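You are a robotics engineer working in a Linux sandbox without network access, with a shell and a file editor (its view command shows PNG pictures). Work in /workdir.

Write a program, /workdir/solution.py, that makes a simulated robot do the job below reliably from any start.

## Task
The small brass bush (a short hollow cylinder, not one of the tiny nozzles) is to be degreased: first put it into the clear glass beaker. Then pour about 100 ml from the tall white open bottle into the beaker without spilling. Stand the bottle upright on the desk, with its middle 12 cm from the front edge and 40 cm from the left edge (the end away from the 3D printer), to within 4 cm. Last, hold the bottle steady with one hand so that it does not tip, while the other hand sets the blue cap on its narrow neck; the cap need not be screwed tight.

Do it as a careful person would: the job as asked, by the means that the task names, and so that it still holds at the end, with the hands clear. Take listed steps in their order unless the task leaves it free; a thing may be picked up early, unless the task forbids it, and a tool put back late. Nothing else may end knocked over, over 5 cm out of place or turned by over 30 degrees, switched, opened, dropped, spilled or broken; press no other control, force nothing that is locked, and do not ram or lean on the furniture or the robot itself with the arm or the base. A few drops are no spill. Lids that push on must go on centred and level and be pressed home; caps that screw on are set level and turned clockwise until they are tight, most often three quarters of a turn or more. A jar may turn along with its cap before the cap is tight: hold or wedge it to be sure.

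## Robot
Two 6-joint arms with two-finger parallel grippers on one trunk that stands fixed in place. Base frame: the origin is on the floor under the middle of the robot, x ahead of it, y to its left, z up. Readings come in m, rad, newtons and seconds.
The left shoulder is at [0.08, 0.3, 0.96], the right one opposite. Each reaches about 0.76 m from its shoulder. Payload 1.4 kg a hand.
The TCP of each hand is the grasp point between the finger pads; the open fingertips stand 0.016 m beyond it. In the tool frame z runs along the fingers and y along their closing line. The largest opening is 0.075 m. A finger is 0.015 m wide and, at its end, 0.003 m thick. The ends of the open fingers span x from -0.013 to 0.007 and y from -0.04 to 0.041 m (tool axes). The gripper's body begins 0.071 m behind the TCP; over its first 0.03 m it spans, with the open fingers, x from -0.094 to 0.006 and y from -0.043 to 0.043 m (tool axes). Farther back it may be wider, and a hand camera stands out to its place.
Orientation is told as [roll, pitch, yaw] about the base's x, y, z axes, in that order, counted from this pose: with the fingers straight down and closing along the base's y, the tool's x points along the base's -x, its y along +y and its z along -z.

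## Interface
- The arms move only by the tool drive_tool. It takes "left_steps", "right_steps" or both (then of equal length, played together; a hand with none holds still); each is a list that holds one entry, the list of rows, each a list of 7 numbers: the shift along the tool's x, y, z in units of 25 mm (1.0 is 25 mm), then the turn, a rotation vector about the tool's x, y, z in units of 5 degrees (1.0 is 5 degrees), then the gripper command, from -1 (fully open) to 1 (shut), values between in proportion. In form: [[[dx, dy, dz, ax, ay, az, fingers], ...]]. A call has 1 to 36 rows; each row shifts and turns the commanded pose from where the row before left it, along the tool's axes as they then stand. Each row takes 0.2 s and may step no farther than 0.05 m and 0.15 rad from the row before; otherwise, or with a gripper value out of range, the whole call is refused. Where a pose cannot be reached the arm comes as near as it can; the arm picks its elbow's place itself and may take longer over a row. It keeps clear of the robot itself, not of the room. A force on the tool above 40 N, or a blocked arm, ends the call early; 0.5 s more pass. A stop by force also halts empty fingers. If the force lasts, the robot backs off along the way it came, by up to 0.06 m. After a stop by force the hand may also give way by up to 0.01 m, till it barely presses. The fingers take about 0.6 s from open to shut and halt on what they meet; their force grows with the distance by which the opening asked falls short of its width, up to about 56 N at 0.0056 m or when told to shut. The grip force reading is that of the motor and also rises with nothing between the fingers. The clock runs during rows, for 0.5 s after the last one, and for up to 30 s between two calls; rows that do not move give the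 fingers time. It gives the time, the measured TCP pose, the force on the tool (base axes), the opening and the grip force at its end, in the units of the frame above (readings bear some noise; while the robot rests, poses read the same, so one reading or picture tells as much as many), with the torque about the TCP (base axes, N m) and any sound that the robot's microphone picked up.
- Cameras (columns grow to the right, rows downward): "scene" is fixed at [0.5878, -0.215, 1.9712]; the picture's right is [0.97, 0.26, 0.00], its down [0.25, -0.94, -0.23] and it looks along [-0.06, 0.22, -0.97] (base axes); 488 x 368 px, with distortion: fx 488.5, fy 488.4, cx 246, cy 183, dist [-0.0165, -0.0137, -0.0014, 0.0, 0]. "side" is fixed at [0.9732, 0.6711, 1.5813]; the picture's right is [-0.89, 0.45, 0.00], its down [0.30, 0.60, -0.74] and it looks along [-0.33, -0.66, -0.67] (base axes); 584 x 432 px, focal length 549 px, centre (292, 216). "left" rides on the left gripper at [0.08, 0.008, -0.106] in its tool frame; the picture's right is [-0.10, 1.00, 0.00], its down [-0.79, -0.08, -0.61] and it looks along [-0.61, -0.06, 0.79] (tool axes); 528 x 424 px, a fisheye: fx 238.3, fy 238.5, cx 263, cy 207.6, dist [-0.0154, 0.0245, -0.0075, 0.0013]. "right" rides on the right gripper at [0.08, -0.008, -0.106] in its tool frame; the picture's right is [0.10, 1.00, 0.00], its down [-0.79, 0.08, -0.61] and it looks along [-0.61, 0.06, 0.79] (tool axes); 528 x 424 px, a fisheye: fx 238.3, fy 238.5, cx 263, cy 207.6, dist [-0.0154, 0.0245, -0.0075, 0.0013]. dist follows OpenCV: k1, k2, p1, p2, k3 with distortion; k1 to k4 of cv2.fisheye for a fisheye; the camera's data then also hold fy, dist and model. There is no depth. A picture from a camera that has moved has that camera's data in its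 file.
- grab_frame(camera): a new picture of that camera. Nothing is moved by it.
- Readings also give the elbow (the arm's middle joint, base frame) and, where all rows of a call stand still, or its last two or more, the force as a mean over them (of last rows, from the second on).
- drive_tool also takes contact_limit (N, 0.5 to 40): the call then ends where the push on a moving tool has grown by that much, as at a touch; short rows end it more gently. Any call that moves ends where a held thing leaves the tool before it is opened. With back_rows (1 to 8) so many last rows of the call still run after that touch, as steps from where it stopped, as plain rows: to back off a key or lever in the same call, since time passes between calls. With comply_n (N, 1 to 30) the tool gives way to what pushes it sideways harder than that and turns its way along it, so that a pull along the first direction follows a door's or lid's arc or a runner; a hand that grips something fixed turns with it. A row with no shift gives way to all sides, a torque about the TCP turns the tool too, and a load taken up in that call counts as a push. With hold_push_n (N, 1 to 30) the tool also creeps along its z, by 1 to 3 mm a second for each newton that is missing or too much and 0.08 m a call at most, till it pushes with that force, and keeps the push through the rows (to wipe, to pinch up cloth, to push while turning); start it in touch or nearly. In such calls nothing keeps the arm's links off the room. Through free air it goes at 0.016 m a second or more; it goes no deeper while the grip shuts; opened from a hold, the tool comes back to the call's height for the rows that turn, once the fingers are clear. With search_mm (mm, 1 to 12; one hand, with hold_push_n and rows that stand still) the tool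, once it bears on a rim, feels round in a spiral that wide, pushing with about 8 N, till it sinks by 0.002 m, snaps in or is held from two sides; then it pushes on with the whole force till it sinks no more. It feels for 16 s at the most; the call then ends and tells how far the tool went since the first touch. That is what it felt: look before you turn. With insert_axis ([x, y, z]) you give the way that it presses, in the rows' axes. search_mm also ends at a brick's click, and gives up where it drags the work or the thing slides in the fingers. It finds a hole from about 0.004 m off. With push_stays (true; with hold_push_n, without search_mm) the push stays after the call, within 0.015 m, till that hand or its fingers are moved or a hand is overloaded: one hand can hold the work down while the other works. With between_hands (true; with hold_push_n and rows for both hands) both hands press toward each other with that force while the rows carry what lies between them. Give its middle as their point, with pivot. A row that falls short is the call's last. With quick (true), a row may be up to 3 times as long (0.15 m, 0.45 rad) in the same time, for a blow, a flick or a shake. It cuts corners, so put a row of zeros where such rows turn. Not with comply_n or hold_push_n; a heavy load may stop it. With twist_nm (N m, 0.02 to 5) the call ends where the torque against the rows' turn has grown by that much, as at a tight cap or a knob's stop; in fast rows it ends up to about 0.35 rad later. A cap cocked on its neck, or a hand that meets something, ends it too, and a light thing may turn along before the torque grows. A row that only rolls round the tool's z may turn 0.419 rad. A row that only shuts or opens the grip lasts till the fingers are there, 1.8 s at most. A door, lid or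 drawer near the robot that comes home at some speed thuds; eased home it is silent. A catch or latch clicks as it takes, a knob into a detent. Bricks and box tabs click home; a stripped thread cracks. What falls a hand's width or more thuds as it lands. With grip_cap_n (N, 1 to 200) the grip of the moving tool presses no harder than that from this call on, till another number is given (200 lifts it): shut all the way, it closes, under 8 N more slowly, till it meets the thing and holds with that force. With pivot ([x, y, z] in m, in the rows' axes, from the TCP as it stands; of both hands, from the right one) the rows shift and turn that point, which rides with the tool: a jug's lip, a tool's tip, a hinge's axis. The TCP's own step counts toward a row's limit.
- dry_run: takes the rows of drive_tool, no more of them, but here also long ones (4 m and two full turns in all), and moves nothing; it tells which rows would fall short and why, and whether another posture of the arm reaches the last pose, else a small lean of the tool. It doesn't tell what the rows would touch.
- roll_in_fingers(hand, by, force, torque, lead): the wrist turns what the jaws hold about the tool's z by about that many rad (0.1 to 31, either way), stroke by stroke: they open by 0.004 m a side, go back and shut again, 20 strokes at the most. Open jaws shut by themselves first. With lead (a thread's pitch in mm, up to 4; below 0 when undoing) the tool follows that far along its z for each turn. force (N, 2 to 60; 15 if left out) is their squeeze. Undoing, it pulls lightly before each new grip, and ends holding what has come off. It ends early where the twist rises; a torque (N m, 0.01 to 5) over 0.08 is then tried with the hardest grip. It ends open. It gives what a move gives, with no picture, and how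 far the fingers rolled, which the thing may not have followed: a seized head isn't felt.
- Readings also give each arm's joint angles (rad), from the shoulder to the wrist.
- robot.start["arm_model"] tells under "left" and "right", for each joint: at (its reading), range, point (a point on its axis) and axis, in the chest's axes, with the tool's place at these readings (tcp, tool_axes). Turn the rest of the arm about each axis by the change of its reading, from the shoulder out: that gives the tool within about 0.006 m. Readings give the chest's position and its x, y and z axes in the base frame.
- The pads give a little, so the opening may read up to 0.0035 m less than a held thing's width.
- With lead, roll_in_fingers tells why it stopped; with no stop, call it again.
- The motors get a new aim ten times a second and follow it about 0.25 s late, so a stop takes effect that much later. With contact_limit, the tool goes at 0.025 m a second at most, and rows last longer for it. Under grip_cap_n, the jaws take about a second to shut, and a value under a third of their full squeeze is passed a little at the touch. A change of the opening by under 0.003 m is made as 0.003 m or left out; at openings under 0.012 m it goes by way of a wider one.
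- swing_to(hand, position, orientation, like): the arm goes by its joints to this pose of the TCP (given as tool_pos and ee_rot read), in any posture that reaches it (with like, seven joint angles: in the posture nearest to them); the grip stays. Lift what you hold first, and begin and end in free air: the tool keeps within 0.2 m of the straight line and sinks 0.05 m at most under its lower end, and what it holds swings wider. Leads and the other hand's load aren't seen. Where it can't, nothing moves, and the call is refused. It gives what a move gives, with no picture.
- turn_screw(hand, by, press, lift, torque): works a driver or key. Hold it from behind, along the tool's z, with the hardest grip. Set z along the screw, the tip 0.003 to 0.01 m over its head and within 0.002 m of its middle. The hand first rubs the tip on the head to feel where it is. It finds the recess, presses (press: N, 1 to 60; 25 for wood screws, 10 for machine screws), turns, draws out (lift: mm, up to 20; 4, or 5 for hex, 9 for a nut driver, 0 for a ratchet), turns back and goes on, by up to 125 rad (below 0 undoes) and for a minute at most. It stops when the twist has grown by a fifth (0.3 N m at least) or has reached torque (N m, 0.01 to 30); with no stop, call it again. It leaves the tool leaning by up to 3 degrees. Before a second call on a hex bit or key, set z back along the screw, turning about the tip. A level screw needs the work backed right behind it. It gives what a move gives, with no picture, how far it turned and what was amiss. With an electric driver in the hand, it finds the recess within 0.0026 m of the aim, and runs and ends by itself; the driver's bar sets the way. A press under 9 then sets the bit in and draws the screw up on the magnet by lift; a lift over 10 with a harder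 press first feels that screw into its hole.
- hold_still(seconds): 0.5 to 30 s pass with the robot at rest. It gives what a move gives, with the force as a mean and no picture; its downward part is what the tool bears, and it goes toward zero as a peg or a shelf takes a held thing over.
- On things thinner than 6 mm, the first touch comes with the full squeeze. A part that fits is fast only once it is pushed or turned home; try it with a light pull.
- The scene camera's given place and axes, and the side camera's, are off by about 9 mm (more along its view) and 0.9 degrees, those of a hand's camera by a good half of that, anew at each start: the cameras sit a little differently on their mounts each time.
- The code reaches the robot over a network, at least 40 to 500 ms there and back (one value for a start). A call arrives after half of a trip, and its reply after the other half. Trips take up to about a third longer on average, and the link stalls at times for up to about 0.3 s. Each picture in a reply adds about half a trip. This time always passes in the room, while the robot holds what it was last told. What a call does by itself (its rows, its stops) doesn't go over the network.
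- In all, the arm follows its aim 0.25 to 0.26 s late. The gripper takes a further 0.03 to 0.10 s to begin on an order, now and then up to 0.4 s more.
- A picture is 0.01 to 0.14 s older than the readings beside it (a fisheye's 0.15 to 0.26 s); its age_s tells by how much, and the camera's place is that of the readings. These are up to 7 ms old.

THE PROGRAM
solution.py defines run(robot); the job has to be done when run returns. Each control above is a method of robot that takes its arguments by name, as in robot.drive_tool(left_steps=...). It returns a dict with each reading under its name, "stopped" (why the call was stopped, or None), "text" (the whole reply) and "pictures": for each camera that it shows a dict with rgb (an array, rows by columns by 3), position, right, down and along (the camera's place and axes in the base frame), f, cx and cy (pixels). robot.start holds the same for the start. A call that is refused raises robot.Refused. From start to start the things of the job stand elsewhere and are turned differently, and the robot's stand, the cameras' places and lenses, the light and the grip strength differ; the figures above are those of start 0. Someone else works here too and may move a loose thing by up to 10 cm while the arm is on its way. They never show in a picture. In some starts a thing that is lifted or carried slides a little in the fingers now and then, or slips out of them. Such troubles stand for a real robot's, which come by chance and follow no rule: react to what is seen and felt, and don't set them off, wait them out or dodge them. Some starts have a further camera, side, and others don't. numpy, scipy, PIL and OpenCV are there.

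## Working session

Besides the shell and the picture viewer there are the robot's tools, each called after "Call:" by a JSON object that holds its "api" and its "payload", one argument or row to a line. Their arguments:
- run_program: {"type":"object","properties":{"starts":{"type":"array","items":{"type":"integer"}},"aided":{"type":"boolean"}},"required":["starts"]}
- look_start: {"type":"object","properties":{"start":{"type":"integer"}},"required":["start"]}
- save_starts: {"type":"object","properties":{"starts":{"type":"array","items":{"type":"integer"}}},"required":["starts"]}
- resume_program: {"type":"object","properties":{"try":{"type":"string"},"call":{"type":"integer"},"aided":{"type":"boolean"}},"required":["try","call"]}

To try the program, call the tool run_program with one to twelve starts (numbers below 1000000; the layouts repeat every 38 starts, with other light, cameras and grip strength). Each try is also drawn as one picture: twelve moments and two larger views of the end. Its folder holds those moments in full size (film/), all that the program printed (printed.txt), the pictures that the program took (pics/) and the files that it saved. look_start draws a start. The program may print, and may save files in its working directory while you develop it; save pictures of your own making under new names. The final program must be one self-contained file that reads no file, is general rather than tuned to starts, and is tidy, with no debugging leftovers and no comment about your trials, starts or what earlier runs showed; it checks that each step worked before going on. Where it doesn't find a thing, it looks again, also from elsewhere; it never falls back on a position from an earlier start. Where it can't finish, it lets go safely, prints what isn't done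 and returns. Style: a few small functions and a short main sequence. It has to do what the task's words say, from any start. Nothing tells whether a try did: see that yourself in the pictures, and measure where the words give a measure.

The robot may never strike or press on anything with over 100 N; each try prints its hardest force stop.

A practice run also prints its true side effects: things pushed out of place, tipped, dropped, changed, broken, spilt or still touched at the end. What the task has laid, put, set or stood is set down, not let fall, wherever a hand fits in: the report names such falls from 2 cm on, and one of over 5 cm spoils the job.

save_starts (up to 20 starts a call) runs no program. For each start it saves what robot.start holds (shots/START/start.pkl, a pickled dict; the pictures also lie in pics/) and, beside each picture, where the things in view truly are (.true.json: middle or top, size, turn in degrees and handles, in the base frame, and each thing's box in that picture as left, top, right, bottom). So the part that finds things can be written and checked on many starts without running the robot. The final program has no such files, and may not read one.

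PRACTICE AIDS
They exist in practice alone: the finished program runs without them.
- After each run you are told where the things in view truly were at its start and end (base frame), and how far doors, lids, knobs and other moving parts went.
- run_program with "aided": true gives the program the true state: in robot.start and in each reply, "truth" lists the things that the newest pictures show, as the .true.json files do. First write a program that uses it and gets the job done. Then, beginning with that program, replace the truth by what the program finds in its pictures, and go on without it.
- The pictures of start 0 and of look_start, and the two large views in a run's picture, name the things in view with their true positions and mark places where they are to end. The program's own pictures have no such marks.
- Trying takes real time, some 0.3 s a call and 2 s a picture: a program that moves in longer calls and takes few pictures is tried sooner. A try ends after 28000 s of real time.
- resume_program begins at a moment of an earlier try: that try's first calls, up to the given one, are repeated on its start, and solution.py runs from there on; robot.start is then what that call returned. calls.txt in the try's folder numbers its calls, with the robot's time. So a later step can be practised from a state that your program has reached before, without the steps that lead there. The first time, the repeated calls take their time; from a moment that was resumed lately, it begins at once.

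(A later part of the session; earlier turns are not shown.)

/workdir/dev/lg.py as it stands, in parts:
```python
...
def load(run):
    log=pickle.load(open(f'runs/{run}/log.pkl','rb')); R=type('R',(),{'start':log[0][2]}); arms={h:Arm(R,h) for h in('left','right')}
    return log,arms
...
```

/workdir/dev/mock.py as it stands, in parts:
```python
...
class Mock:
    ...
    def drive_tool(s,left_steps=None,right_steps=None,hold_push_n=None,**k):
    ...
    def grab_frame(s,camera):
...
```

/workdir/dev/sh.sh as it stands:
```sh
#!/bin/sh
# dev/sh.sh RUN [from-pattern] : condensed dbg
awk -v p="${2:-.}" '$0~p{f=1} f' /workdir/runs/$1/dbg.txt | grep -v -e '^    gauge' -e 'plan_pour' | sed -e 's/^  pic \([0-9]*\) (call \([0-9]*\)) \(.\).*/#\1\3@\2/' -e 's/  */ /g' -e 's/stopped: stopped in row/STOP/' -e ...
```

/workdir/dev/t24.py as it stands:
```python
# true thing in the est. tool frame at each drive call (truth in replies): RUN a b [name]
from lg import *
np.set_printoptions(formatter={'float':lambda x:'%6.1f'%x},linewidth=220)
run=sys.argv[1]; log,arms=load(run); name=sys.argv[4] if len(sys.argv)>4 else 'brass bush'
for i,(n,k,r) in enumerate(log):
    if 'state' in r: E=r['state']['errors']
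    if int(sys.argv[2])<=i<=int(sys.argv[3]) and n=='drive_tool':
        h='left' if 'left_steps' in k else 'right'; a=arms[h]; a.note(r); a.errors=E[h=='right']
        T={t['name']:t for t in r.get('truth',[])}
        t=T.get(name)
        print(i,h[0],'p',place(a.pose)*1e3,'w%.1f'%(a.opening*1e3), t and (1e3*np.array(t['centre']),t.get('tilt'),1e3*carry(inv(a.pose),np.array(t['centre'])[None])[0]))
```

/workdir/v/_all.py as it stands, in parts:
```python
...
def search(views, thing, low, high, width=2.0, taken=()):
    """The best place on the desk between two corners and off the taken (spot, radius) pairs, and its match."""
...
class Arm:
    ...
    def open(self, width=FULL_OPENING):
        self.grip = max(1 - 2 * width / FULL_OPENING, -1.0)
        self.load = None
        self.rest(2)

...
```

```bash
cd /workdir; sed -n 80,330p dev/src/20_see.py
```

```text
    @property
    def camera(self):
        return arm_model(self.arm.base, self.joints, self.arm.errors)[1] @ mount_model(self.arm.mount, self.arm.errors)

    def pixels(self, points):
        """Where points of the camera's frame show."""
        off_axis = np.hypot(points[..., 0], points[..., 1]) + 1e-9
        bent = np.interp(np.arctan2(off_axis, points[..., 2]), *self.lens)
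        return points[..., :2] * (bent / off_axis)[..., None] * self.focal + self.centre

    def rays(self, pixels):
        flat = (pixels - self.centre) / self.focal
        angle = np.interp(norm(flat, axis=-1, keepdims=True), *self.lens[::-1])
        return np.concatenate([unit(flat) * np.sin(angle), np.cos(angle)], -1)

    def project(self, points):
        return self.pixels(carry(inv(self.camera), points))

    def unhidden(self):
        """1 where the picture shows the room, 0 on the own hand and outside the lens."""
        free = np.zeros(self.rgb.shape[:2], np.float32)
        cv2.circle(free, self.centre.astype(int).tolist(), int(1.08 * self.focal[0]), 1, -1)
        to_camera = inv(mount_model(self.arm.mount, self.arm.errors))
        for part in hand_parts(self.opening):
            for pair in zip(part, part[1:]):
                corners = np.concatenate(pair)
                points = (corners[:, None] + corners).reshape(-1, 3) / 2
                cv2.fillConvexPoly(free, cv2.convexHull(self.pixels(carry(to_camera, points)).astype(np.int32)), 0)
        return cv2.erode(free, np.ones((9, 9)), borderValue=0)

    def without(self, points, margin=3):
        """This view with what covers these points left out."""
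        view, cover = copy(self), np.zeros_like(self.free)
        cv2.fillConvexPoly(cover, cv2.convexHull(self.project(points).round().astype(np.int32)), 1)
        view.free = self.free * (1 - cv2.dilate(cover, np.ones((2 * margin + 1, 2 * margin + 1))))
        return view

    def straight_edges(self):
        """For each straight edge: the normal of its plane, the ray to its middle, its angular error."""
        grey = (16 * np.sqrt(self.rgb.mean(-1))).clip(0, 255).astype(np.uint8)
        ends = cv2.createLineSegmentDetector(cv2.LSD_REFINE_STD, 1.0, 0.6, 1.0).detect(grey)[0]
        ends = np.zeros((0, 2, 2)) if ends is None else ends.reshape(-1, 2, 2)
        length = norm(ends[:, 0] - ends[:, 1], axis=-1)
        keep = (length > 14) & (sample(self.free, ends).min(-1) > 0.5)
        rays = self.rays(ends[keep])
        return unit(np.cross(rays[:, 0], rays[:, 1])), unit(rays.sum(1)), 0.005 + 0.35 / length[keep]


def camera_pose(picture):
    axes = np.array([picture['right'], picture['down'], picture['along']]).T
    return shift(picture['position']) @ turn(Rotation.from_matrix(axes).as_rotvec())


def sample(image, pixels):
    flat = np.float32(pixels).reshape(-1, 2)
    sheet = np.resize(flat, (len(flat) // 1024 + 1, 1024, 2))
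    values = cv2.remap(image, sheet, None, cv2.INTER_LINEAR).reshape(-1, *image.shape[2:])
    return values[:len(flat)].reshape(pixels.shape[:-1] + image.shape[2:])


def pieces(pixels):
    """Middles, outward normals and lengths of the pieces of an outline in the picture."""
    step = np.diff(pixels, axis=-2)
    return pixels[..., 1:, :] - step / 2, unit(step[..., ::-1] * [-1, 1]), norm(step, axis=-1)


def silhouette(view, thing, pose, detail):
    to_camera = inv(view.camera) @ pose
    points = outline(thing, place(inv(to_camera)), detail)
    return points, *pieces(view.pixels(carry(to_camera, points)))


def match(views, thing, poses, width):
    """How well the thing stands out at each pose, from -1 to 1; hidden outline counts for nothing."""
    total, seen = 0, 0
    for view in views:
        _, middle, normal, length = silhouette(view, thing, poses, 4)
        weight = sample(view.free, middle) * length / length.sum(-1, keepdims=True)
        shade = cv2.GaussianBlur(view.logs @ np.float32(thing.tint), (0, 0), width / 3)
        step = sample(shade, middle - width * normal) - sample(shade, middle + width * normal)
        score = np.interp(step / thing.contrast, (-1, 1, 4, 8), (-1, 1, 1, 0))
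        if thing is BOTTLE:         # before the light wall, a faint edge of either sign has to do
            along = width * normal[..., ::-1] * [-1, 1]
            askew = sample(shade, middle - along) - sample(shade, middle + along)
            score = np.where(abs(step) < 0.5, 0.8 * (step ** 2 - askew ** 2) / (step ** 2 + askew ** 2 + 0.01), score)
        total = total + (weight * score).sum(-1)
        seen = seen + weight.sum(-1)
    return total / np.maximum(seen, 0.7 * np.sqrt(len(views)))


def search(views, thing, low, high, width=2.0, taken=()):
    """The best place on the desk between two corners and off the taken (spot, radius) pairs, and its match."""
    for step in (0.005, 0.0015):
        x, y = grid(*[np.arange(a, b + step, step) for a, b in zip(low, high)])
        feet = np.stack([x, y, np.full_like(x, DESK_HEIGHT)], -1)
        scores = np.concatenate([match(views, thing, shift(part), width)
                                 for part in np.array_split(feet, len(feet) // 4000 + 1)])
        for spot, radius in taken:
            scores[norm(feet - spot, axis=-1) < radius + thing.radius - 0.005] = -1
        best = feet[scores.argmax()]
        low, high = best[:2] - 0.006, best[:2] + 0.006
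    return best, scores.max()


def trace(view, thing, pose, span):
    """Looks across the expected outline for the real one.

    Gives outline points in the thing's frame, the planes through the lens that they
    are seen in, and the share of the outline that each stands for.
    """
    points, middle, normal, length = silhouette(view, thing, pose, 10)
    across = np.arange(-span - 1, span + 1.01, 0.25)
    comb = middle[:, None] + across[:, None] * normal[:, None]
    colour, shade = sample(view.rgb, comb), sample(view.logs, comb) @ thing.tint
    jump = norm(colour[:, :-8] - colour[:, 8:], axis=-1)
    rise = jump / 45 if thing is BOTTLE else (shade[:, :-8] - shade[:, 8:]) / thing.contrast
    strength = jump * np.clip(rise, 0, 1)
    peak = (strength * np.exp(-0.5 * (across[4:-4] / span) ** 2)).argmax(1)
    rows = np.arange(len(peak))
    near = np.maximum(strength - 0.7 * strength[rows, peak, None], 0) * (abs(np.arange(strength.shape[1]) - peak[:, None]) < 6)
    edge = middle + (near @ across[4:-4] / (near.sum(1) + 1e-9))[:, None] * normal
    along = normal[:, ::-1] * [-1, 1]
    askew = norm(sample(view.rgb, edge + 2 * along) - sample(view.rgb, edge - 2 * along), axis=-1) / (jump[rows, peak] + 1e-9)
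    good = (rise[rows, peak] > 0.3) & (askew < 0.7) & (sample(view.free, edge) > 0.5) & (length > 0.05)
    planes = unit(np.cross(view.rays(edge), view.rays(edge + along)))
    return ((points[1:] + points[:-1]) / 2)[good], planes[good], (length / length.sum())[good]


def soften(errors, scale=1.0):
    """Residuals whose squares grow only slowly for outliers."""
    return np.sign(errors) * scale * np.sqrt(np.log1p((errors / scale) ** 2))


def off_plane(points, planes):
    """How far points of the camera's frame lie from their planes, in about pixels."""
    return 240 * (unit(points) * planes).sum(-1)


def measure(views, thing, pose, slack, lean=1e-4, spans=(5, 3, 2)):
    """Fits a thing's pose to its outlines. Gives the pose, the traces and the share of outline that fits."""
    middle = shift(Z * thing.height / 2)
    lenses = [inv(view.camera) for view in views]
    prior = np.r_[np.broadcast_to(slack, 3), lean, lean, 0.25]       # the last is the blur's share in the size, in pixels

    def moved(change):
        return shift(change[:3]) @ pose @ middle @ turn([*change[3:5], 0]) @ inv(middle)

    def misses(change):
        return np.concatenate([off_plane(carry(lens @ moved(change), points), planes)
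                               for lens, (points, planes, _) in zip(lenses, traces)]) + change[5]

    change = np.zeros(6)
    for span in spans:
        traces = [trace(view, thing, moved(change), span) for view in views]
        shares = np.concatenate([share for _, _, share in traces])
        change = least_squares(lambda c: np.r_[soften(misses(c), span / 4) * 10 * np.sqrt(shares), c / prior],
                               change, x_scale=prior, method='lm').x
    return moved(change), traces, shares[abs(misses(change)) < 1].sum() / len(views)


def fingertips(view):
    """The fingertips that stand out against a light wall, as (point of the tool, ray) pairs."""
    found = []
    to_camera = inv(mount_model(view.arm.mount, view.arm.errors))
    for sign in (1, -1) if view.opening > 0.03 else (0,):
        tip = (FINGERTIP + Y * view.opening / 2) * [1, sign, 1]
        pixel, root = view.pixels(carry(to_camera, np.array([tip, tip + [0, sign * 0.004, -0.02]])))
        outward = unit(pixel - root)
        along, across = np.mgrid[-30:22:0.25, -24:24:0.25]
        window = pixel + along[..., None] * outward + across[..., None] * outward[::-1] * [-1, 1]
        grey = sample(view.rgb.mean(-1), window)
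        dark, light = np.percentile(grey[:40], 5), np.median(grey[-60:])
        _, labels, stats, _ = cv2.connectedComponentsWithStats(np.uint8(grey < (dark + light) / 2))
        if light < 1.6 * dark or len(stats) < 2:
            continue
        finger = labels == 1 + stats[1:, cv2.CC_STAT_AREA].argmax()
        end = finger & (along > along[finger].max() - 3)
        if along[end].max() < 20 and np.ptp(across[end]) < 10:
            found.append((tip, view.rays(window[end].mean(0) + outward)))
    return found


# ---------------------------------------------------------------- calibration

# An arm's errors: six joint offsets, the sag of three joints, the camera's turn and shift
# on its mount, the shoulder's shift. Together they leave the TCP about where it reads at the home pose.
USUAL_ERRORS = np.r_[radians([0.8, 1.6, 1.8, 4, 2, 4, 0.6, 0.9, 0.7, 0.5, 0.5, 0.5]), 0.004, 0.004, 0.006, 0.04, 0.03, 0.02]
LEVERS = np.array([[1, 0, 0], [0.7, 1, 0], [0.3, 0.4, 1]])


def joint_errors(joints, errors):
    sag = np.sin(np.cumsum(joints[..., 1:4], -1) - [0, ELBOW_KINK, 0]) @ LEVERS * errors[..., 6:9]
    return errors[..., :6] + sag @ np.eye(6)[1:4]


def mount_model(mount, errors):
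    return mount @ shift(errors[..., 12:15]) @ turn(errors[..., 9:12])


def arm_model(base, joints, errors):
    return skeleton(base + errors[..., None, 15:], joints + joint_errors(joints, errors))


def stack(groups, widths):
    """Joins the groups' arrays column by column, with a first column that tells each row's group."""
    columns = [np.concatenate([np.zeros((0, w)), *[np.reshape(g[i], (-1, w)) for g in groups]])
               for i, w in enumerate(widths)]
    return np.repeat(np.arange(len(groups)), [len(g[0]) for g in groups]).astype(int), *columns


def calibrate(arms, views, sightings, scales=(1,)):
    """Fits the arms' errors and the things' places to all that was seen.

    A sighting is (view, spot, trace); a spot is the foot of a thing, which is updated in place.
    """
    spots = list({id(spot): spot for _, spot, _ in sightings}.values())
    arm_of = [arms.index(view.arm) for view in views]
    bases = np.array([view.arm.base for view in views])[:, None]
    joints, mounts = np.array([view.joints for view in views]), np.array([view.arm.mount for view in views])
    line_view, normals, middles, spread = stack([view.lines for view in views], (3, 3, 1))
    which, points, planes, shares = stack([seen for _, _, seen in sightings], (3, 3, 1))
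    edge_view = np.array([views.index(view) for view, _, _ in sightings], int)[which]
    edge_spot = np.array([[id(s) for s in spots].index(id(spot)) for _, spot, _ in sightings], int)[which]
    tip_arm, tips, tip_rays = stack([([t for t, _ in arm.tips], [r for _, r in arm.tips]) for arm in arms], (3, 3))
    start = np.concatenate([arm.errors for arm in arms] + [spot[:2] for spot in spots])
    count = len(arms) * len(USUAL_ERRORS)
    shoulders, homes = np.array([arm.base for arm in arms])[:, None], np.array([arm.home for arm in arms])

    def residuals(values, scale):
        errors, feet = values[:count].reshape(len(arms), -1), values[count:].reshape(-1, 2)
        cameras = arm_model(bases, joints, errors[arm_of])[1] @ mount_model(mounts, errors[arm_of])
        axes = cameras[line_view, :3, :3]
        askew = np.einsum('nij,nj->ni', axes, normals) / np.sqrt(1.05 - np.einsum('nij,nj->ni', axes, middles) ** 2)
        askew = np.take_along_axis(askew, abs(askew).argmin(1)[:, None], 1) / spread
        in_room = points + np.c_[feet, np.full(len(feet), DESK_HEIGHT)][edge_spot]
        missed = off_plane(carry(inv(cameras)[edge_view], in_room[:, None])[:, 0], planes)
        lenses = inv(mount_model(np.array([arm.mount for arm in arms]), errors))
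        return np.r_[0.5 * scale * np.tanh(askew[:, 0] / scale),
                     soften(missed, scale ** 2) * 5 * np.sqrt(shares[:, 0]),
                     soften(800 * (unit(carry(lenses[tip_arm], tips[:, None])[:, 0]) - tip_rays), 3 * scale).ravel(),
                     place(arm_model(shoulders, homes, errors)[1] - skeleton(shoulders, homes)[1]).ravel() / 0.002,
                     (errors / USUAL_ERRORS).ravel(), (values - start)[count:] / 0.1]

    values = start
    for scale in scales:
        values = least_squares(residuals, values, args=(1.5 * scale,), x_scale=0.01, method='lm', ftol=1e-4).x
    for arm, errors in zip(arms, values[:count].reshape(len(arms), -1)):
        arm.errors = errors
    for spot, foot in zip(spots, values[count:].reshape(-1, 2)):
        spot[:2] = foot
```

```bash
cd /workdir; cp solution.py dev/sol_018.py; cat > solution.py <<'E'
import pickle
def run(robot):
    out=[]
    for cam in ('left','side','scene'):
        out.append(robot.grab_frame(camera=cam))
    for w in (0.024,0.019,0.015,0.010):
        r=robot.drive_tool(left_steps=[[[0,0,0,0,0,0,1-2*w/0.075]]*3],grip_cap_n=20)
        t=[t for t in r['truth'] if t['name']=='brass bush']
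        print(w,r['left_grip_width'],r['left_tool_pos'],t and (t[0]['centre'],t[0].get('tilt')))
        out.append(r); out.append(robot.grab_frame(camera='left'))
    pickle.dump(out,open('out.pkl','wb'))
E
```

```text
(no output)
```

Call:
{"api": "resume_program", "payload": {
  "try": "018_start47",
  "call": 57,
  "aided": true
}}

```text
start 47: the program ran to its end; ended at 117 s after 11 calls; force stops 0; side effects: none; picture: runs/019_start47/film.png
truly, at the start (base frame, m): brass bush middle [0.711, 0.064, 0.758], turned 97.0 degrees; lab beaker middle [0.569, 0.089, 0.797], turned 125.0 degrees; alcohol bottle middle [0.541, -0.195, 0.827], turned 69.0 degrees; black desk top top [0.75, -0.08, 0.75], turned -90.0 degrees; alcohol bottle cap middle [0.578, -0.02, 0.758], turned -90.0 degrees; sticky note middle [0.512, -0.284, 0.754], its own corners [[0.471, -0.25, 0.753], [0.477, -0.325, 0.753], [0.552, -0.319, 0.754], [0.546, -0.244, 0.754]], 100% lying open; sticky note pad middle [0.511, -0.285, 0.751], turned -85.0 degrees; rubber grommet middle [0.58, 0.423, 0.753], turned 0.0 degrees; pennant key tag middle [0.608, 0.208, 0.753], turned -137.0 degrees; spray cap middle [0.506, -0.528, 0.764], turned -90.0 degrees; spray button middle [0.678, -0.39, 0.858], slid to -0.0 (shut 0.0, open 0.004); spray bottle middle [0.678, -0.39, 0.798], turned -142.0 degrees; pencil middle [0.677, -0.324, 0.754], turned -108.0 degrees; printed test tower middle [0.736, -0.338, 0.871], turned -82.0 degrees; pennant key tag middle [0.7, 0.187, 0.753], turned -142.0 degrees; nozzle packet middle [0.718, -0.152, 0.757], turned -140.0 degrees
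truly, at the end (base frame, m): brass bush middle [0.71, 0.044, 0.758], turned 74.0 degrees; lab beaker middle [0.569, 0.089, 0.797], turned 125.0 degrees; alcohol bottle middle [0.541, -0.195, 0.827], turned 69.0 degrees; black desk top top [0.75, -0.08, 0.75], turned -90.0 degrees; alcohol bottle cap middle [0.578, -0.02, 0.758], turned -90.0 degrees; pennant key tag middle [0.7, 0.187, 0.753], turned -142.0 degrees; pennant key tag middle [0.608, 0.208, 0.753], turned -137.0 degrees; nozzle packet middle [0.718, -0.152, 0.757], turned -140.0 degrees; bowl middle [0.862, -0.253, 0.783], turned -90.0 degrees; sticky note middle [0.512, -0.284, 0.754], its own corners [[0.471, -0.25, 0.753], [0.477, -0.325, 0.753], [0.552, -0.319, 0.754], [0.546, -0.244, 0.754]], 100% lying open; rubber grommet middle [0.58, 0.423, 0.753], turned 0.0 degrees; sticky note pad middle [0.511, -0.285, 0.751], turned -85.0 degrees; pencil middle [0.677, -0.324, 0.754], turned -108.0 degrees; spray cap middle [0.506, -0.528, 0.764], turned -90.0 degrees; cable winder middle [0.92, 0.414, 0.754], turned -178.0 degrees; right box flap middle [0.798, 0.473, 0.862], turned to 246.0 degrees (shut 0.0, open 255.0)
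truly, parts that move: spray button slides from 0 (shut) to 4 (open) mm: -0 at the start, -0 to -0 on the way, -0 at the end; print head slides from 0 (shut) to 170 (open) mm: 0 at the start, 0 to 0 on the way, 0 at the end; gantry end stop slides from 0 (shut) to 2 (open) mm: -0 at the start, -0 to -0 on the way, -0 at the end; right box flap turns from 0 (shut) to 255 (open) degrees: 246 at the start, 246 to 246 on the way, 246 at the end
0.024 0.0244 [0.7174, 0.0692, 0.7572] ([0.711, 0.064, 0.758], 0)
0.019 0.0185 [0.7177, 0.0693, 0.7556] ([0.709, 0.061, 0.758], 0)
0.015 0.0153 [0.7176, 0.0692, 0.7542] ([0.71, 0.044, 0.758], 0)
0.01 0.0123 [0.7186, 0.0691, 0.7542] ([0.71, 0.044, 0.758], 0)
```

```bash
cd /workdir; ls runs/019_start47/pics; python3 - <<'E'
import pickle,cv2,numpy as np
o=pickle.load(open('runs/019_start47/out.pkl','rb'))
ims=[]
for r in o:
    if 'pictures' in r and r['pictures']:
        for c,p in r['pictures'].items():
            im=p['rgb'][...,::-1]
            if c=='left':
                im=im[80:200,200:320][::-1,::-1]
            else:
                d=np.array([.711,.064,.758])-p['position']; u=p['cx']+p['f']*(d@p['right'])/(d@p['along']); v=p['cy']+p['f']*(d@p['down'])/(d@p['along'])
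                im=cv2.getRectSubPix(np.ascontiguousarray(im),(80,80),(float(u),float(v)))
            im=cv2.resize(np.ascontiguousarray(im),(400,400),interpolation=cv2.INTER_CUBIC)
            ims.append((255*(im/255)**.55).astype(np.uint8))
ims+=[0*ims[0]]*(-len(ims)%4)
cv2.imwrite('v/a.png',np.vstack([np.hstack(ims[i:i+4]) for i in range(0,len(ims),4)]))
E
```

```text
075_left.json
075_left.png
076_side.json
076_side.png
077_scene.json
077_scene.png
079_left.json
079_left.png
081_left.json
081_left.png
084_left.json
084_left.png
086_left.json
086_left.png
```

View /workdir/v/a.png

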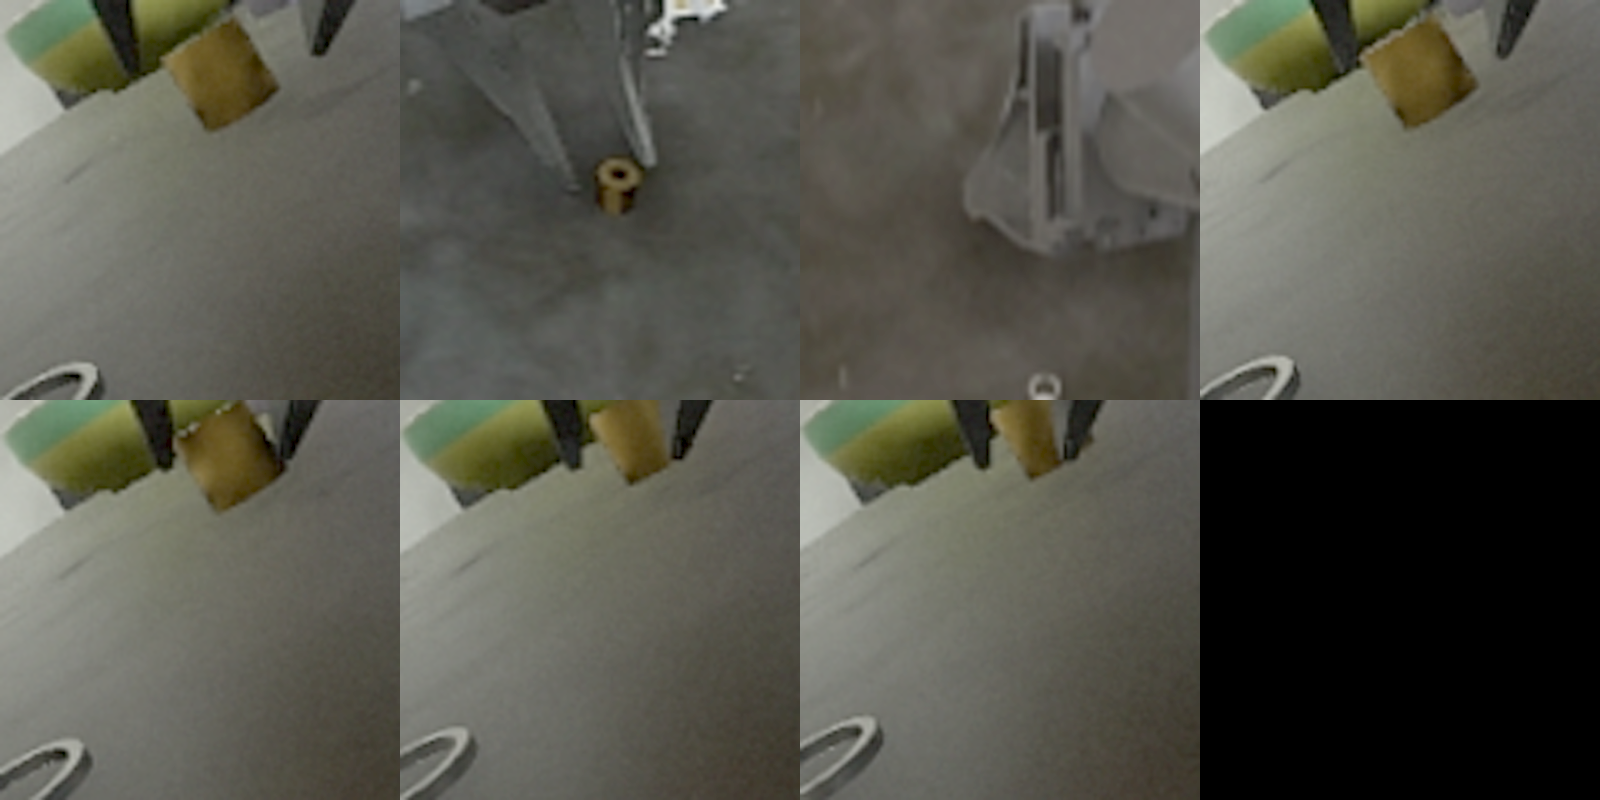

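```bash
cd /workdir; grep -h "watch " runs/01[678]*/dbg.txt | python3 -c "
import sys,re,numpy as np,collections
D=collections.defaultdict(list)
for l in sys.stdin:
    m=re.search(r'watch (.*?) [\d.]+ [\d.]+ \[(.*)\]',l)
    if m: D[m[1]].append(np.linalg.norm([float(x) for x in m[2].split()]))
    else: print(l.strip())
for k,v in D.items(): print(k,len(v),np.sort(v).round().astype(int))
"; grep -e "TRUE MOVE" runs/01[678]*/dbg.txt | sed 's/runs.//;s/.dbg.txt: *TRUE MOVE//' | awk '{print}' | cut -c1-110
```

```text
plan_watch 0.64 around 345.0 0.3 0.21 shown 1.0 0.99 False -0.64
plan_watch 0.57 around 105.0 0.3 0.17 shown 1.0 1.0 False -0.52
plan_watch 0.64 around 345.0 0.3 0.21 shown 1.0 1.0 False -0.66
plan_watch 0.41 around 240.0 0.3 0.17 shown 1.0 0.98 False -0.02
plan_watch 0.6 around 0.0 0.36 0.21 shown 1.0 1.0 False -0.47
plan_watch 0.59 around 0.0 0.36 0.21 shown 1.0 1.0 False -0.46
plan_watch 0.67 around 345.0 0.3 0.21 shown 1.0 1.0 False -0.69
plan_watch 0.65 around 0.0 0.3 0.21 shown 1.0 1.0 False -0.67
plan_watch 0.59 around 0.0 0.36 0.21 shown 1.0 1.0 False -0.45
plan_watch 0.43 around 255.0 0.25 0.21 shown 1.0 1.0 False -0.34
plan_watch 0.86 around 45.0 0.36 0.21 shown 1.0 1.0 False -0.82
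plan_watch 0.58 around 15.0 0.36 0.21 shown 1.0 1.0 False -0.43
watch brass bush 1.0 0.33 None
watch brass bush 1.0 0.4 None
watch brass bush 1.0 0.4 None
watch brass bush 1.0 0.38 None
watch brass bush 0.96 0.19 None
plan_watch 0.7 around 240.0 0.25 0.17 shown 0.97 1.0 False -0.52
plan_watch 0.75 around 330.0 0.3 0.21 shown 1.0 1.0 False -0.79
plan_watch 1.04 around 75.0 0.36 0.21 shown 1.0 1.0 False -1.0
plan_watch 0.58 around 15.0 0.36 0.21 shown 1.0 1.0 False -0.43
plan_watch 0.9 around 60.0 0.3 0.21 shown 1.0 1.0 False -0.94
plan_watch 0.58 around 15.0 0.36 0.21 shown 1.0 1.0 False -0.43
plan_watch 0.82 around 30.0 0.3 0.21 shown 1.0 1.0 False -0.79
plan_watch 1.14 around 60.0 0.36 0.21 shown 1.0 1.0 False -0.89
plan_watch 0.64 around 30.0 0.36 0.21 shown 1.0 1.0 False -0.53
brass bush 50 [ 1  2  2  2  3  3  3  3  3  3  3  3  3  4  4  4  4  4  5  5  5  5  5  5
  5  5  6  6  6  6  6  7  7  7  7  8 10 11 11 12 13 14 16 16 16 18 18 22
 78 84]
beaker 36 [ 1  1  2  2  2  2  2  2  3  3  3  3  3  4  4  4  4  4  4  4  4  4  4  4
  5  5  5  5  5  5  6  8  9 13 13 34]
bottle 44 [ 1  1  1  1  1  1  2  2  2  2  2  3  3  3  3  3  3  3  4  4  4  4  4  4
  4  4  4  5  5  5  6  6  7  7  8  8  9  9  9 10 11 11 11 12]
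cap 17 [1 1 1 1 1 1 2 2 2 2 3 3 4 5 5 5 6]
016_start9 beaker [-35 11 0] [0.534 0.1 0.797] 0
016_start9 bottle [1 -8 1] [0.576 -0.101 0.829] 3
016_start9 cap [-569 -284 -212] [0.576 -0.313 0.017] 90
017_start47 brass bush [11 -12 0] [0.722 0.052 0.758] 0
017_start47 beaker [-11 2 0] [0.558 0.091 0.797] 0
017_start47 beaker [-18 5 0] [0.54 0.096 0.797] 0
017_start54 brass bush [87 15 0] [0.804 -0.017 0.758] 0
017_start68 cap [-15 -2 0] [0.578 0.028 0.758] 0
018_start47 brass bush [2 -13 0] [0.713 0.051 0.758] 0
018_start68 bottle [11 -2 0] [0.531 -0.05 0.827] 0
018_start68 bottle [3 -10 1] [0.534 -0.06 0.828] 0
018_start73 brass bush [80 3 0] [0.782 0.041 0.758] 0
```

```bash
cd /workdir; sh dev/sh.sh 018_start68 plan_steady | cut -c1-150 | grep -v -e " at \[" -e "find " | tail -75
```

```text
 plan_steady 0.13 (array([-88, 85]), np.float64(0.097))
 plan_cap 0.03 right tilt 48.0
#41r@193  watch cap 1.0 0.95 [0.9 5.7 -0.8]
#42r@196  glance cap 1.0 0.95 [1.1 1.3 -0.9] elbow 66.0
#43r@205  glance cap 0.94 0.69 [1.9 0.5 0.1] elbow 67.0
 land [1.4 0.9 -1.1] elbow 66.0
 land [1.1 1.5 -1.9]
 landed [1.1 1.5 -1.9]
 grasped 0.0322
 aside -0.15 0.32 0.38 0.12 [15 -50 176 -29 -3 1]
 corner [0.395 0.349 0.75] [0.4 0.35 0.75]
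 true bottle est-true [0.6 -0.9 2.7] tilt 2
#44l@219  hold [0.5 0.1 0] [0 -0 -0.1] 0.54
 above [3.7 0.7 20.1]
 land [4.5 -3.5 12.8] elbow 106.0
 land [1.4 -0.3 4.5]
 land [0 0.8 2.4]
 land [0.1 0.8 1.7]
 down [0.1 0.8 6.7]
 opened [0.8 -0.5 11.4]
 plan_steady 0.16 (array([-87, 85]), np.float64(0.097))
 plan_steady 0.16 (array([-87, 85]), np.float64(0.097))
#45l@248  watch bottle 0.6 0.52 [1.6 3.4 -2]
#46l@255  glance bottle 0.59 0.58 [-0.2 0.3 -1.3] elbow 99.0
#47l@265  glance bottle 0.53 0.52 [2.3 0 2.4] elbow 96.0
SETBACK the bottle is not held
 plan_steady 0.18 (array([-87, 85]), np.float64(0.097))
 plan_steady 0.18 (array([-87, 85]), np.float64(0.097))
 TRUE MOVE bottle [11 -2 0] [0.531 -0.05 0.827] 0
#48l@286  watch bottle 0.63 0.45 [11.8 -3 1.3]
#49l@288  glance bottle 0.63 0.48 [11 -0.8 0.9] elbow 100.0
#50l@297  glance bottle 0.55 0.59 [0.8 0.5 -0.4] elbow 92.0
 forward [-0.09 1 -0]
 TRUE MOVE bottle [3 -10 1] [0.534 -0.06 0.828] 0
 true cap est-true [4.3 0.7 1.1] tilt 1 cap-neck [-16 9 29.5] 0
#51r@311  hold [1.1 -0.7 0.3] [0.5 1.1 -0.6] 0.32
 true cap est-true [4.8 0.5 -0.1] tilt 1 cap-neck [-16 9 29.5] 0
#52r@313  neck [4.5 1.6 2.6] 0.03 cap off [-4 -2.4 27.3] elbow 39.0
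 true cap est-true [6 -1.1 0.1] tilt 1 cap-neck [-12 13 17.5] 0
#53r@319  neck [7 3.6 0.7] 0.21 cap off [-6 -3.4 14.8] elbow 39.0
 true cap est-true [6.9 1.3 1.4] tilt 0 cap-neck [-6 14 8.5] 0
#54r@324  neck [5.6 -17.2 -1.6] 0.65 cap off [-5.7 17.1 8.7] elbow 35.0
 true cap est-true [8.8 -0.5 1] tilt 0 cap-neck [0 -3 -0.5] 0
#55r@327  gap [2.2 -1.8 -0.9]
 true cap est-true [7.6 -1.2 0.6] tilt 1 cap-neck [0 0 -9.5] 0
#56r@330  gap [1.1 -0.4 -10]
 true cap est-true [7.6 -1.3 0.6] tilt 1 cap-neck [0 0 -9.5] 0
#57r@332  gap [1 -0.4 -10.2]
 true cap est-true [7.6 -1.3 0.6] tilt 1 cap-neck [0 0 -9.5] 0
#58r@334  neck [-0.1 -3.1 -0.3] 0.63 cap off [0.5 2.6 -9.9] elbow 35.0
 true cap est-true [7.6 -1.3 0.6] tilt 1 cap-neck [0 0 -9.5] 0
#59r@336  gap [0.5 2.6 -9.9]
#60r@340  cap_on_bottle [-4.8 -2.5 0.8] 0.07
SETBACK the cap is not seen on the bottle
#61l@355 #62l@361 #63l@367  seek cap left 0.525317470918876 [0.435 -0.2585 0.75]
TROUBLE the cap is out of reach
```

```bash
cd /workdir; python3 dev/t24.py 018_start68 256 275 "alcohol bottle" | sed 's/array//g'; python3 dev/t24.py 018_start68 296 304 "alcohol bottle"| sed 's/array//g';  cat dev/src/50_bottle.py
```

```text
256 l p [ 521.9   32.0  891.6] w74.9 (([ 520.0,  -48.0,  827.0]), 0, ([  57.5,   -7.8,   84.9]))
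257 l p [ 523.0   24.3  883.3] w74.9 (([ 520.0,  -48.0,  827.0]), 0, ([  49.6,   -7.7,   76.7]))
258 l p [ 520.6   15.9  870.9] w74.9 (([ 520.0,  -48.0,  827.0]), 0, ([  37.7,   -4.5,   67.6]))
259 l p [ 522.5    6.2  864.7] w74.9 (([ 520.0,  -48.0,  827.0]), 0, ([  32.9,   -5.9,   57.0]))
260 l p [ 522.6    7.0  864.3] w74.9 (([ 520.0,  -48.0,  827.0]), 0, ([  32.4,   -6.1,   57.7]))
261 l p [ 520.8    6.6  861.7] w74.9 (([ 520.0,  -48.0,  827.0]), 0, ([  29.6,   -4.3,   57.4]))
262 l p [ 521.1    9.3  862.0] w74.9 (([ 520.0,  -48.0,  827.0]), 0, ([  29.8,   -4.5,   60.0]))
263 l p [ 521.5    9.1  861.3] w74.9 (([ 520.0,  -48.0,  827.0]), 0, ([  29.1,   -5.2,   59.7]))
264 l p [ 521.6    9.4  861.2] w74.9 (([ 520.0,  -48.0,  827.0]), 0, ([  28.9,   -5.2,   60.0]))
266 l p [ 529.5    0.5  869.7] w74.9 (([ 520.0,  -48.0,  827.0]), 0, ([  37.8,  -14.5,   51.3]))
267 l p [ 528.7  -18.6  875.7] w74.9 (([ 520.0,  -48.0,  827.0]), 0, ([  45.7,  -13.2,   32.5]))
268 l p [ 530.0  -32.4  880.0] w74.9 (([ 520.0,  -49.0,  828.0]), 0, ([  49.9,  -14.3,   19.5]))
269 l p [ 531.4  -46.3  880.3] w74.9 (([ 520.0,  -50.0,  827.0]), 0, ([  52.3,  -14.6,    6.4]))
270 l p [ 530.6  -48.2  878.0] w74.9 (([ 520.0,  -51.0,  827.0]), 0, ([  50.2,  -13.3,    5.3]))
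271 l p [ 532.6  -44.8  877.0] w74.9 (([ 521.0,  -51.0,  828.0]), 0, ([  47.8,  -14.5,    9.0]))
272 l p [ 531.0  -44.5  875.0] w74.9 (([ 521.0,  -51.0,  827.0]), 0, ([  47.0,  -12.5,    9.4]))
273 l p [ 530.4  -43.8  872.4] w74.9 (([ 522.0,  -51.0,  827.0]), 0, ([  44.5,  -10.0,   10.0]))
274 l p [ 533.5  -47.1  891.0] w30.7 (([ 533.0,  -51.0,  827.0]), 0, ([  63.5,   -6.3,    6.3]))
275 l p [ 533.1  -44.3  872.6] w60.7 (([ 533.0,  -51.0,  827.0]), 0, ([  45.0,   -2.3,    9.8]))
296 l p [ 529.8    5.7  850.8] w74.6 (([ 531.0,  -50.0,  827.0]), 0, ([  18.4,   -1.5,   57.7]))
298 l p [ 533.7   -5.5  853.3] w74.6 (([ 531.0,  -50.0,  827.0]), 0, ([  22.2,   -5.3,   46.5]))
299 l p [ 537.3  -19.6  862.5] w74.6 (([ 531.0,  -50.0,  827.0]), 0, ([  32.7,   -9.1,   32.8]))
300 l p [ 537.3  -31.9  864.3] w74.6 (([ 532.0,  -54.0,  828.0]), 0, ([  34.3,   -7.4,   24.5]))
301 l p [ 537.7  -46.2  864.8] w74.6 (([ 533.0,  -60.0,  828.0]), 0, ([  35.6,   -6.5,   16.1]))
302 l p [ 536.3  -47.1  862.0] w74.6 (([ 533.0,  -60.0,  827.0]), 0, ([  33.8,   -4.6,   15.3]))
303 l p [ 536.9  -43.8  857.6] w74.6 (([ 533.0,  -60.0,  827.0]), 0, ([  29.1,   -5.3,   18.5]))
304 l p [ 536.5  -45.4  859.0] w74.6 (([ 533.0,  -60.0,  827.0]), 0, ([  30.7,   -4.7,   16.9]))


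# ---------------------------------------------------------------- pouring

GOAL = np.array([0.12, -0.40, 0.0])         # from the desk's front left corner
NECK = BOTTLE.profile[-1][0]
POUR_ANGLES = radians([30, 45, 60, 75, 90, 105])
BEAKER_BORE, BEAKER_FLOOR = 0.0335, 0.004
WANTED_ML = 100
STEEPEST = 108              # degrees of tipping at which the bottle has run empty


def side_grasps(scene, arm, tilt, height, depth):
    """What speaks against each way to a grasp round the bottle's body; and the ways, from its foot."""
    spot, yaw = scene.spots[BOTTLE], radians(np.arange(-90, 91, 10))
    stops = shift([(-0.09, 0, 0.025), (-0.055, 0, 0.003), (depth, 0, 0)])
    ways = shift(height * Z) @ turn(Z, yaw + arm.azimuth(spot))[:, None] @ stops @ pointing(0, radians(tilt))
    space = scene.space(arm, [BOTTLE], [post(*spot[:2], NECK - 0.005, BOTTLE.height, DESK_HEIGHT)])
    return risk(space.margins(shift(spot) @ ways, Hand())) + 0.01 * abs(yaw), ways


def tipped(mouth, spin, angle):
    """The bottle's pose when it is tipped by angle along the x of a pose over the beaker's rim."""
    back = np.interp(angle, radians([0, 45, 75]), (0.075, 0.016, 0.012))
    above = np.interp(angle, radians([0, 45, 60, 80]), (0.09, 0.066, 0.052, 0.034))
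    lip = shift(np.stack([-back, 0 * back, above], -1))
    return mouth @ lip @ turn(Y, angle) @ shift([-NECK, 0, -BOTTLE.height]) @ turn(Z, spin)


def plan_pour(scene, arm, hold):
    """What speaks against the best way to pour; its mouth, from the beaker's foot, and its spin."""
    spot = scene.spots[BEAKER]
    heading, twist, lift, short = grid(radians(np.arange(-120, 121, 10)), radians(np.arange(-90, 91, 10)),
                                       (0, 0.012), (0, 0.011, 0.02))
    offset = np.outer(BEAKER.height + lift, Z) + np.outer(short, unit((arm.base - spot) * [1, 1, 0]))
    mouth, spin = shift(offset) @ turn(Z, heading + arm.azimuth(spot)), twist - np.arctan2(*inv(hold)[1::-1, 2])
    ways = shift(spot) @ tipped(mouth[:, None], spin[:, None], POUR_ANGLES) @ inv(hold)
    stream = post(*spot[:2], 0.012, BEAKER.height + 0.03, DESK_HEIGHT)
    faults = risk(scene.space(arm, [BOTTLE], [stream]).margins(ways, Hand(2 * BOTTLE.radius)))
    usable = faults < np.inf
    faults[usable] += risk(scene.space(arm, [BOTTLE, BEAKER]).margins(ways[usable], Hand(2 * BOTTLE.radius, BOTTLE, hold)))
    off_centre = norm(carry(tipped(mouth, spin, np.pi / 2), np.array([[0, 0, BOTTLE.height]]))[:, 0, :2], axis=-1)
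    faults += risk(BEAKER_BORE - 0.007 - off_centre) + 3 * lift + 10 * short + 0.1 * (heading * arm.side > 0)
    best = faults.argmin()
    DBG('  plan_pour', faults[best].round(2), np.degrees([heading[best], twist[best]]).round(), lift[best], short[best])
    return faults[best], mouth[best], spin[best]


def plan_stand(scene, arm, hand, aim, leeway, skip=()):
    """What speaks against the best way to stand a load near the aim, and that way: above, down, away."""
    spin, x, y = grid(radians(np.arange(0, 360, 10)), *[np.linspace(-leeway, leeway, 3 + int(leeway / 0.03))] * 2)
    down = shift(aim + np.outer(x, X) + np.outer(y, Y)) @ turn(Z, spin) @ inv(hand.hold)
    away = 0.02 * Z - 0.085 * unit(down[:, :3, 2] * [1, 1, 0]) if hand.load is BOTTLE else np.tile(0.05 * Z, (len(down), 1))
    ways = np.stack([shift(0.04 * Z) @ down, down, shift(away) @ down], 1)
    space = scene.space(arm, skip)
    faults = (risk(space.margins(ways[:, :2], Hand(FULL_OPENING, hand.load, hand.hold))) + risk(space.margins(ways[:, 2:], Hand()))
              + 0.06 * np.hypot(x, y) / leeway + 0.01 * abs(arm.joints_for(down)[:, 4]))
    for thing in scene.spots.keys() - skip:
        faults += np.exp(-norm(place(down @ hand.hold) - scene.spots[thing], axis=-1) / 0.05)
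    return best_of(faults, ways)


def plan_bottle(scene, pouring=True):
    """The arm, the opening and the way to a grasp of the bottle that also serves for pouring and for standing it."""
    spot, options = scene.spots[BOTTLE], []
    for rank, arm in enumerate(sorted(scene.free_arms(), key=lambda arm: norm(spot - arm.base))):
        for tilt, height in ((75, 0.085), (65, 0.085), (85, 0.1), (55, 0.085)):
            fault, way = best_of(*side_grasps(scene, arm, tilt, height, 0.004))
            if fault < 1 and not any(option[0] < 0.2 for option in options):
                hand = Hand(FULL_OPENING, BOTTLE, inv(way[-1]))
                fault += plan_stand(scene, arm, hand, scene.corner + GOAL, 0.012, [BOTTLE, CAP])[0] + 0.1 * rank
                options.append((fault + (plan_pour(scene, arm, hand.hold)[0] if pouring else 0), arm, FULL_OPENING, way))
                DBG('  plan_bottle', arm.name, tilt, options[-1][0].round(2))
    return choose(options, 'the bottle cannot be handled where things stand')[1:]


def plan_watch(scene, arm, bottles):
    """What speaks against the best pose from which to see the beaker's inside and the bottle at its poses; and that pose."""
    spot, pourer = scene.spots[BEAKER], scene.partner(arm)
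    around, away, height, yaw, tilt = grid(radians(np.arange(0, 360, 15)), (0.17, 0.21, 0.25, 0.3, 0.36), (0.13, 0.17, 0.21),
                                           radians([-45, -30, 30, 45]), radians([10, 25, 40, 55]))
    eyes = spot + place(turn(Z, around) @ shift(np.outer(away, -X))) + np.outer(height, Z)
    poses = shift(eyes) @ pointing(around + yaw, tilt) @ shift(-place(arm.mount))
    keep = arm.room(poses) > 0.008
    poses, eyes, around, away, height = (a[keep] for a in (poses, eyes, around, away, height))
    view = [view for view in scene.views if view.arm is arm and view.opening > 0.07][-1]
    shown = [sample(view.free, view.pixels(carry(inv(poses @ arm.mount), points))).mean(-1)
             for points in (spot + thing_points(BEAKER) * [1.2, 1.2, 0.7], carry(bottles[3], thing_points(BOTTLE)))]
    pouring = pourer.joints_for(bottles @ inv(pourer.hold))
    hidden = scene.space(arm, other=(pouring, pourer.hand)).sight_gaps(eyes, spot + 0.02 * Z) < 0.026
    space = scene.space(arm, other=(np.r_[np.linspace(pourer.joints, pouring[0], 8), pouring], pourer.hand))
    across = np.cos(around - np.arctan2(*bottles[3, 1::-1, 2]))
    faults = 5 * (1 - shown[0]) + 1 - shown[1] + hidden + away + abs(height / away - 0.7) / 5 + 0.5 * (across - 0.1) ** 2
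    best = np.argsort(faults)[:600]
    faults = faults[best] + 3 * risk(space.margins(poses[best, None], Hand()) - 0.005)
    i = best[faults.argmin()]; DBG('  plan_watch', faults.min().round(2), 'around', np.degrees(around[i]).round(), away[i], height[i], 'shown', shown[0][i].round(2), shown[1][i].round(2), hidden[i], across[i].round(2))
    return best_of(faults, poses[best])


class Gauge:
    """Reads the beaker's filling from how high its far wall has changed, for a camera that stays put."""

    def __init__(self, view, foot):
        self.heights = np.arange(BEAKER_FLOOR - 0.015, 0.075, 0.00025)
        far = np.arctan2(*(foot - place(view.camera))[1::-1]) + radians(np.linspace(-60, 60, 49))
        ring = place(turn(Z, far) @ shift(BEAKER_BORE * X))
        self.wall = view.project(foot + ring + self.heights[:, None, None] * Z)
        self.surround = view.project(foot + thing_points(BEAKER) * np.linspace(1.5, 3, 8)[:, None, None] * [1, 1, 0.2])
        self.empty = view.logs

    def changes(self, view):
        change = cv2.GaussianBlur(view.logs - self.empty, (0, 0), 0.8)
        exposure = np.median(sample(change, self.surround), axis=(0, 1))
        return norm(sample(change, self.wall) - exposure, axis=-1)

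    def read(self, view):
        """Millilitres in the beaker."""
        wet = np.clip(np.quantile(self.changes(view), 0.3, axis=1) / 0.11 - 1, -1, 1)
        level = self.heights[np.cumsum(wet).argmax()] - BEAKER_FLOOR
        return max(level, 0) * np.pi * BEAKER_BORE ** 2 * 1e6


def check_hold(arm):
    """Measures how the load sits in the hand, since it may have slid."""
    view, expected = arm.look(), arm.pose @ arm.hold
    if arm.load is CAP:         # its top mirrors the dark hand
        view = view.without(carry(expected, thing_points(CAP)[1::2]), 4)
    pose, _, share = measure([view], arm.load, expected, 0.003, 0.05, spans=(12, 8, 5, 3, 2))
    DBG('    hold', (1e3 * place(inv(arm.pose) @ pose - arm.hold)).round(1), np.degrees(rotation_vector(inv(arm.pose) @ pose @ inv(arm.hold))).round(1), round(share, 2))
    if share > (0.2 if arm.load is CAP else 0.3):
        arm.hold = inv(arm.pose) @ pose


def fill(arm, watcher, gauge, tool):
    """Tips the bottle little by little until the beaker holds the wanted amount, and tips it back as it was."""
    angle, poured = 55, 0.0
    for _ in range(3):
        rate, then = 0.0, arm.time
        while poured + 0.9 * rate < WANTED_ML - 1 and angle < STEEPEST:
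            angle += np.clip((WANTED_ML + 8 - poured - 2 * rate) / 24, 0, 1.5) if poured > 3 else 2.5
            arm.follow(arm.joints_for(tool(angle)), 0.5)
            before, poured = poured, gauge.read(watcher.look(0))
            rate, then = max(poured - before, 0) / (arm.time - then), arm.time
            if angle > 76: DBG('  pour %.1f true %.1f ml %.1f rate %.1f t %.1f' % (angle, np.degrees(np.arccos((arm.pose @ arm.hold)[2, 2])), poured, rate, then), (1e3 * place(arm.pose @ arm.hold @ shift([0, 0, .155]) - tool(angle) @ arm.hold @ shift([0, 0, .155]))).round(1))
        arm.reach(tool([angle - 6, angle - 12]), 1.0)
        poured = gauge.read(watcher.look(5))
        DBG('  poured', poured)
        if poured > 0.9 * WANTED_ML or angle >= STEEPEST:
            break
        angle -= 2
    arm.reach(tool(np.linspace(angle - 12, 55, 4)), 0.6)
    return poured


def pour(scene):
    arm = pick_up(scene, BOTTLE, plan_bottle, 40)
    watcher = scene.partner(arm)
    watcher.open()
    check_hold(arm)
    _, mouth, spin = choose([plan_pour(scene, arm, arm.hold)], 'the bottle cannot be brought over the beaker')
    bottles = shift(scene.spots[BEAKER]) @ tipped(mouth, spin, POUR_ANGLES)
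    lookout = plan_watch(scene, watcher, bottles)
    if lookout[0] > 0.85:
        hold_aside(scene, arm)
        lookout = plan_watch(scene, watcher, bottles)
    scene.travel(watcher, choose([lookout], 'there is no place to watch the beaker from')[1])
    scene.watch(watcher, BEAKER)
    foot = scene.spots[BEAKER]

    def tool(angle):
        return shift(foot) @ tipped(mouth, spin, radians(angle)) @ inv(arm.hold)

    scene.travel(arm, tool(30), 0.6)
    arm.reach(tool(np.arange(35, 56, 5)), 0.5)
    check_hold(arm)
    arm.settle(tool(55), 0.003, 3)
    view = watcher.look()
    found = scene.find(view, BEAKER, foot, 0.2)
    DBG('  beaker', *scene.last, found and (1e3 * (found[0] - foot)).round(1))
    poured = fill(arm, watcher, Gauge(view, found[0]), tool) if found and norm(found[0] - foot) < 0.012 else None
    arm.reach(tool(np.arange(48, -1, -8)), 0.6)
    arm.reach(shift(0.02 * Z) @ tool(0), 0.6)
    if poured is None:
        del scene.spots[BEAKER]
        raise Setback('the beaker is not under the bottle')
    print(f'Poured about {poured:.0f} ml.')
    if abs(poured - WANTED_ML) > 0.35 * WANTED_ML:
        raise Trouble('the beaker does not hold the wanted amount')


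# ---------------------------------------------------------------- setting down

def hold_aside(scene, arm):
    """Takes the upright bottle out of the other arm's way."""
    spin, x, y, z = grid(radians(np.arange(0, 360, 15)), (0.32, 0.38, 0.44, 0.5), (0.2, 0.26, 0.32, 0.38), (0.04, 0.08, 0.12))
    poses = shift(np.c_[x, y * arm.side, z + DESK_HEIGHT]) @ turn(Z, spin) @ inv(arm.hold)
    faults = (risk(scene.space(arm).margins(poses[:, None], arm.hand) - 0.005) + 0.2 * z - 0.5 * y
              + 0.05 * abs(arm.joints_for(poses)[:, 4]))
    i = faults.argmin(); DBG('  aside', faults[i].round(2), x[i], y[i], z[i], np.degrees(arm.joints_for(poses[i])).round())
    scene.travel(arm, choose([best_of(faults, poses)], 'there is no room for the bottle')[1], 0.6)


def withdraw(scene):
    """Takes the hands out of the way, the higher one first. Shut fingers without a load open."""
    for arm in sorted(scene.arms, key=lambda arm: (arm.load is BOTTLE, -place(arm.pose)[2])):
        if arm.load is None and arm.grip == 1:
            arm.open(arm.opening + 0.03)
        with suppress(Trouble):
            if arm.load is BOTTLE:
                hold_aside(scene, arm)
            else:
                scene.park(arm)


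def set_down(scene, arm, aim, leeway):
    """Stands the load on the desk near the aim and lets go of it."""
    thing = arm.load
    _, (above, down, away) = choose([plan_stand(scene, arm, arm.hand, aim, leeway)], f'the {thing.name} cannot be set down')
    scene.travel(arm, above, 0.6)
    upright = shift(on_desk(place(down @ arm.hold))) @ turn(Z, rotation_vector(down @ arm.hold)[2])
    check_hold(arm)
    down = upright @ inv(arm.hold)
    arm.glide(shift(0.01 * Z) @ down, 0.015)
    arm.settle(shift(0.005 * Z) @ down, 0.002, 3)
    DBG('  above', (1e3 * place(arm.pose - down)).round(1))
    arm.land(shift(0.005 * Z) @ down)
    DBG('  down', (1e3 * place(arm.pose - down)).round(1))
    scene.spots[thing] = on_desk(place(arm.pose @ arm.hold))
    arm.open(arm.opening + 0.02)
    DBG('  opened', (1e3 * place(arm.pose - down)).round(1))
    arm.glide(away, 0.02)


def stand_bottle(scene):
    """Stands the bottle at its goal. The cap is taken up first, as it may lie in the way."""
    pick_up(scene, CAP, plan_cap, 22)
    withdraw(scene)
    arm = pick_up(scene, BOTTLE, lambda scene: plan_bottle(scene, pouring=False), 40)
    corner = find_corner(scene.views)
    DBG('  corner', scene.corner.round(3), corner)
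    if corner is not None and norm(corner - scene.corner) < 0.03:
        scene.corner = corner
    set_down(scene, arm, scene.corner + GOAL, 0.012)
```

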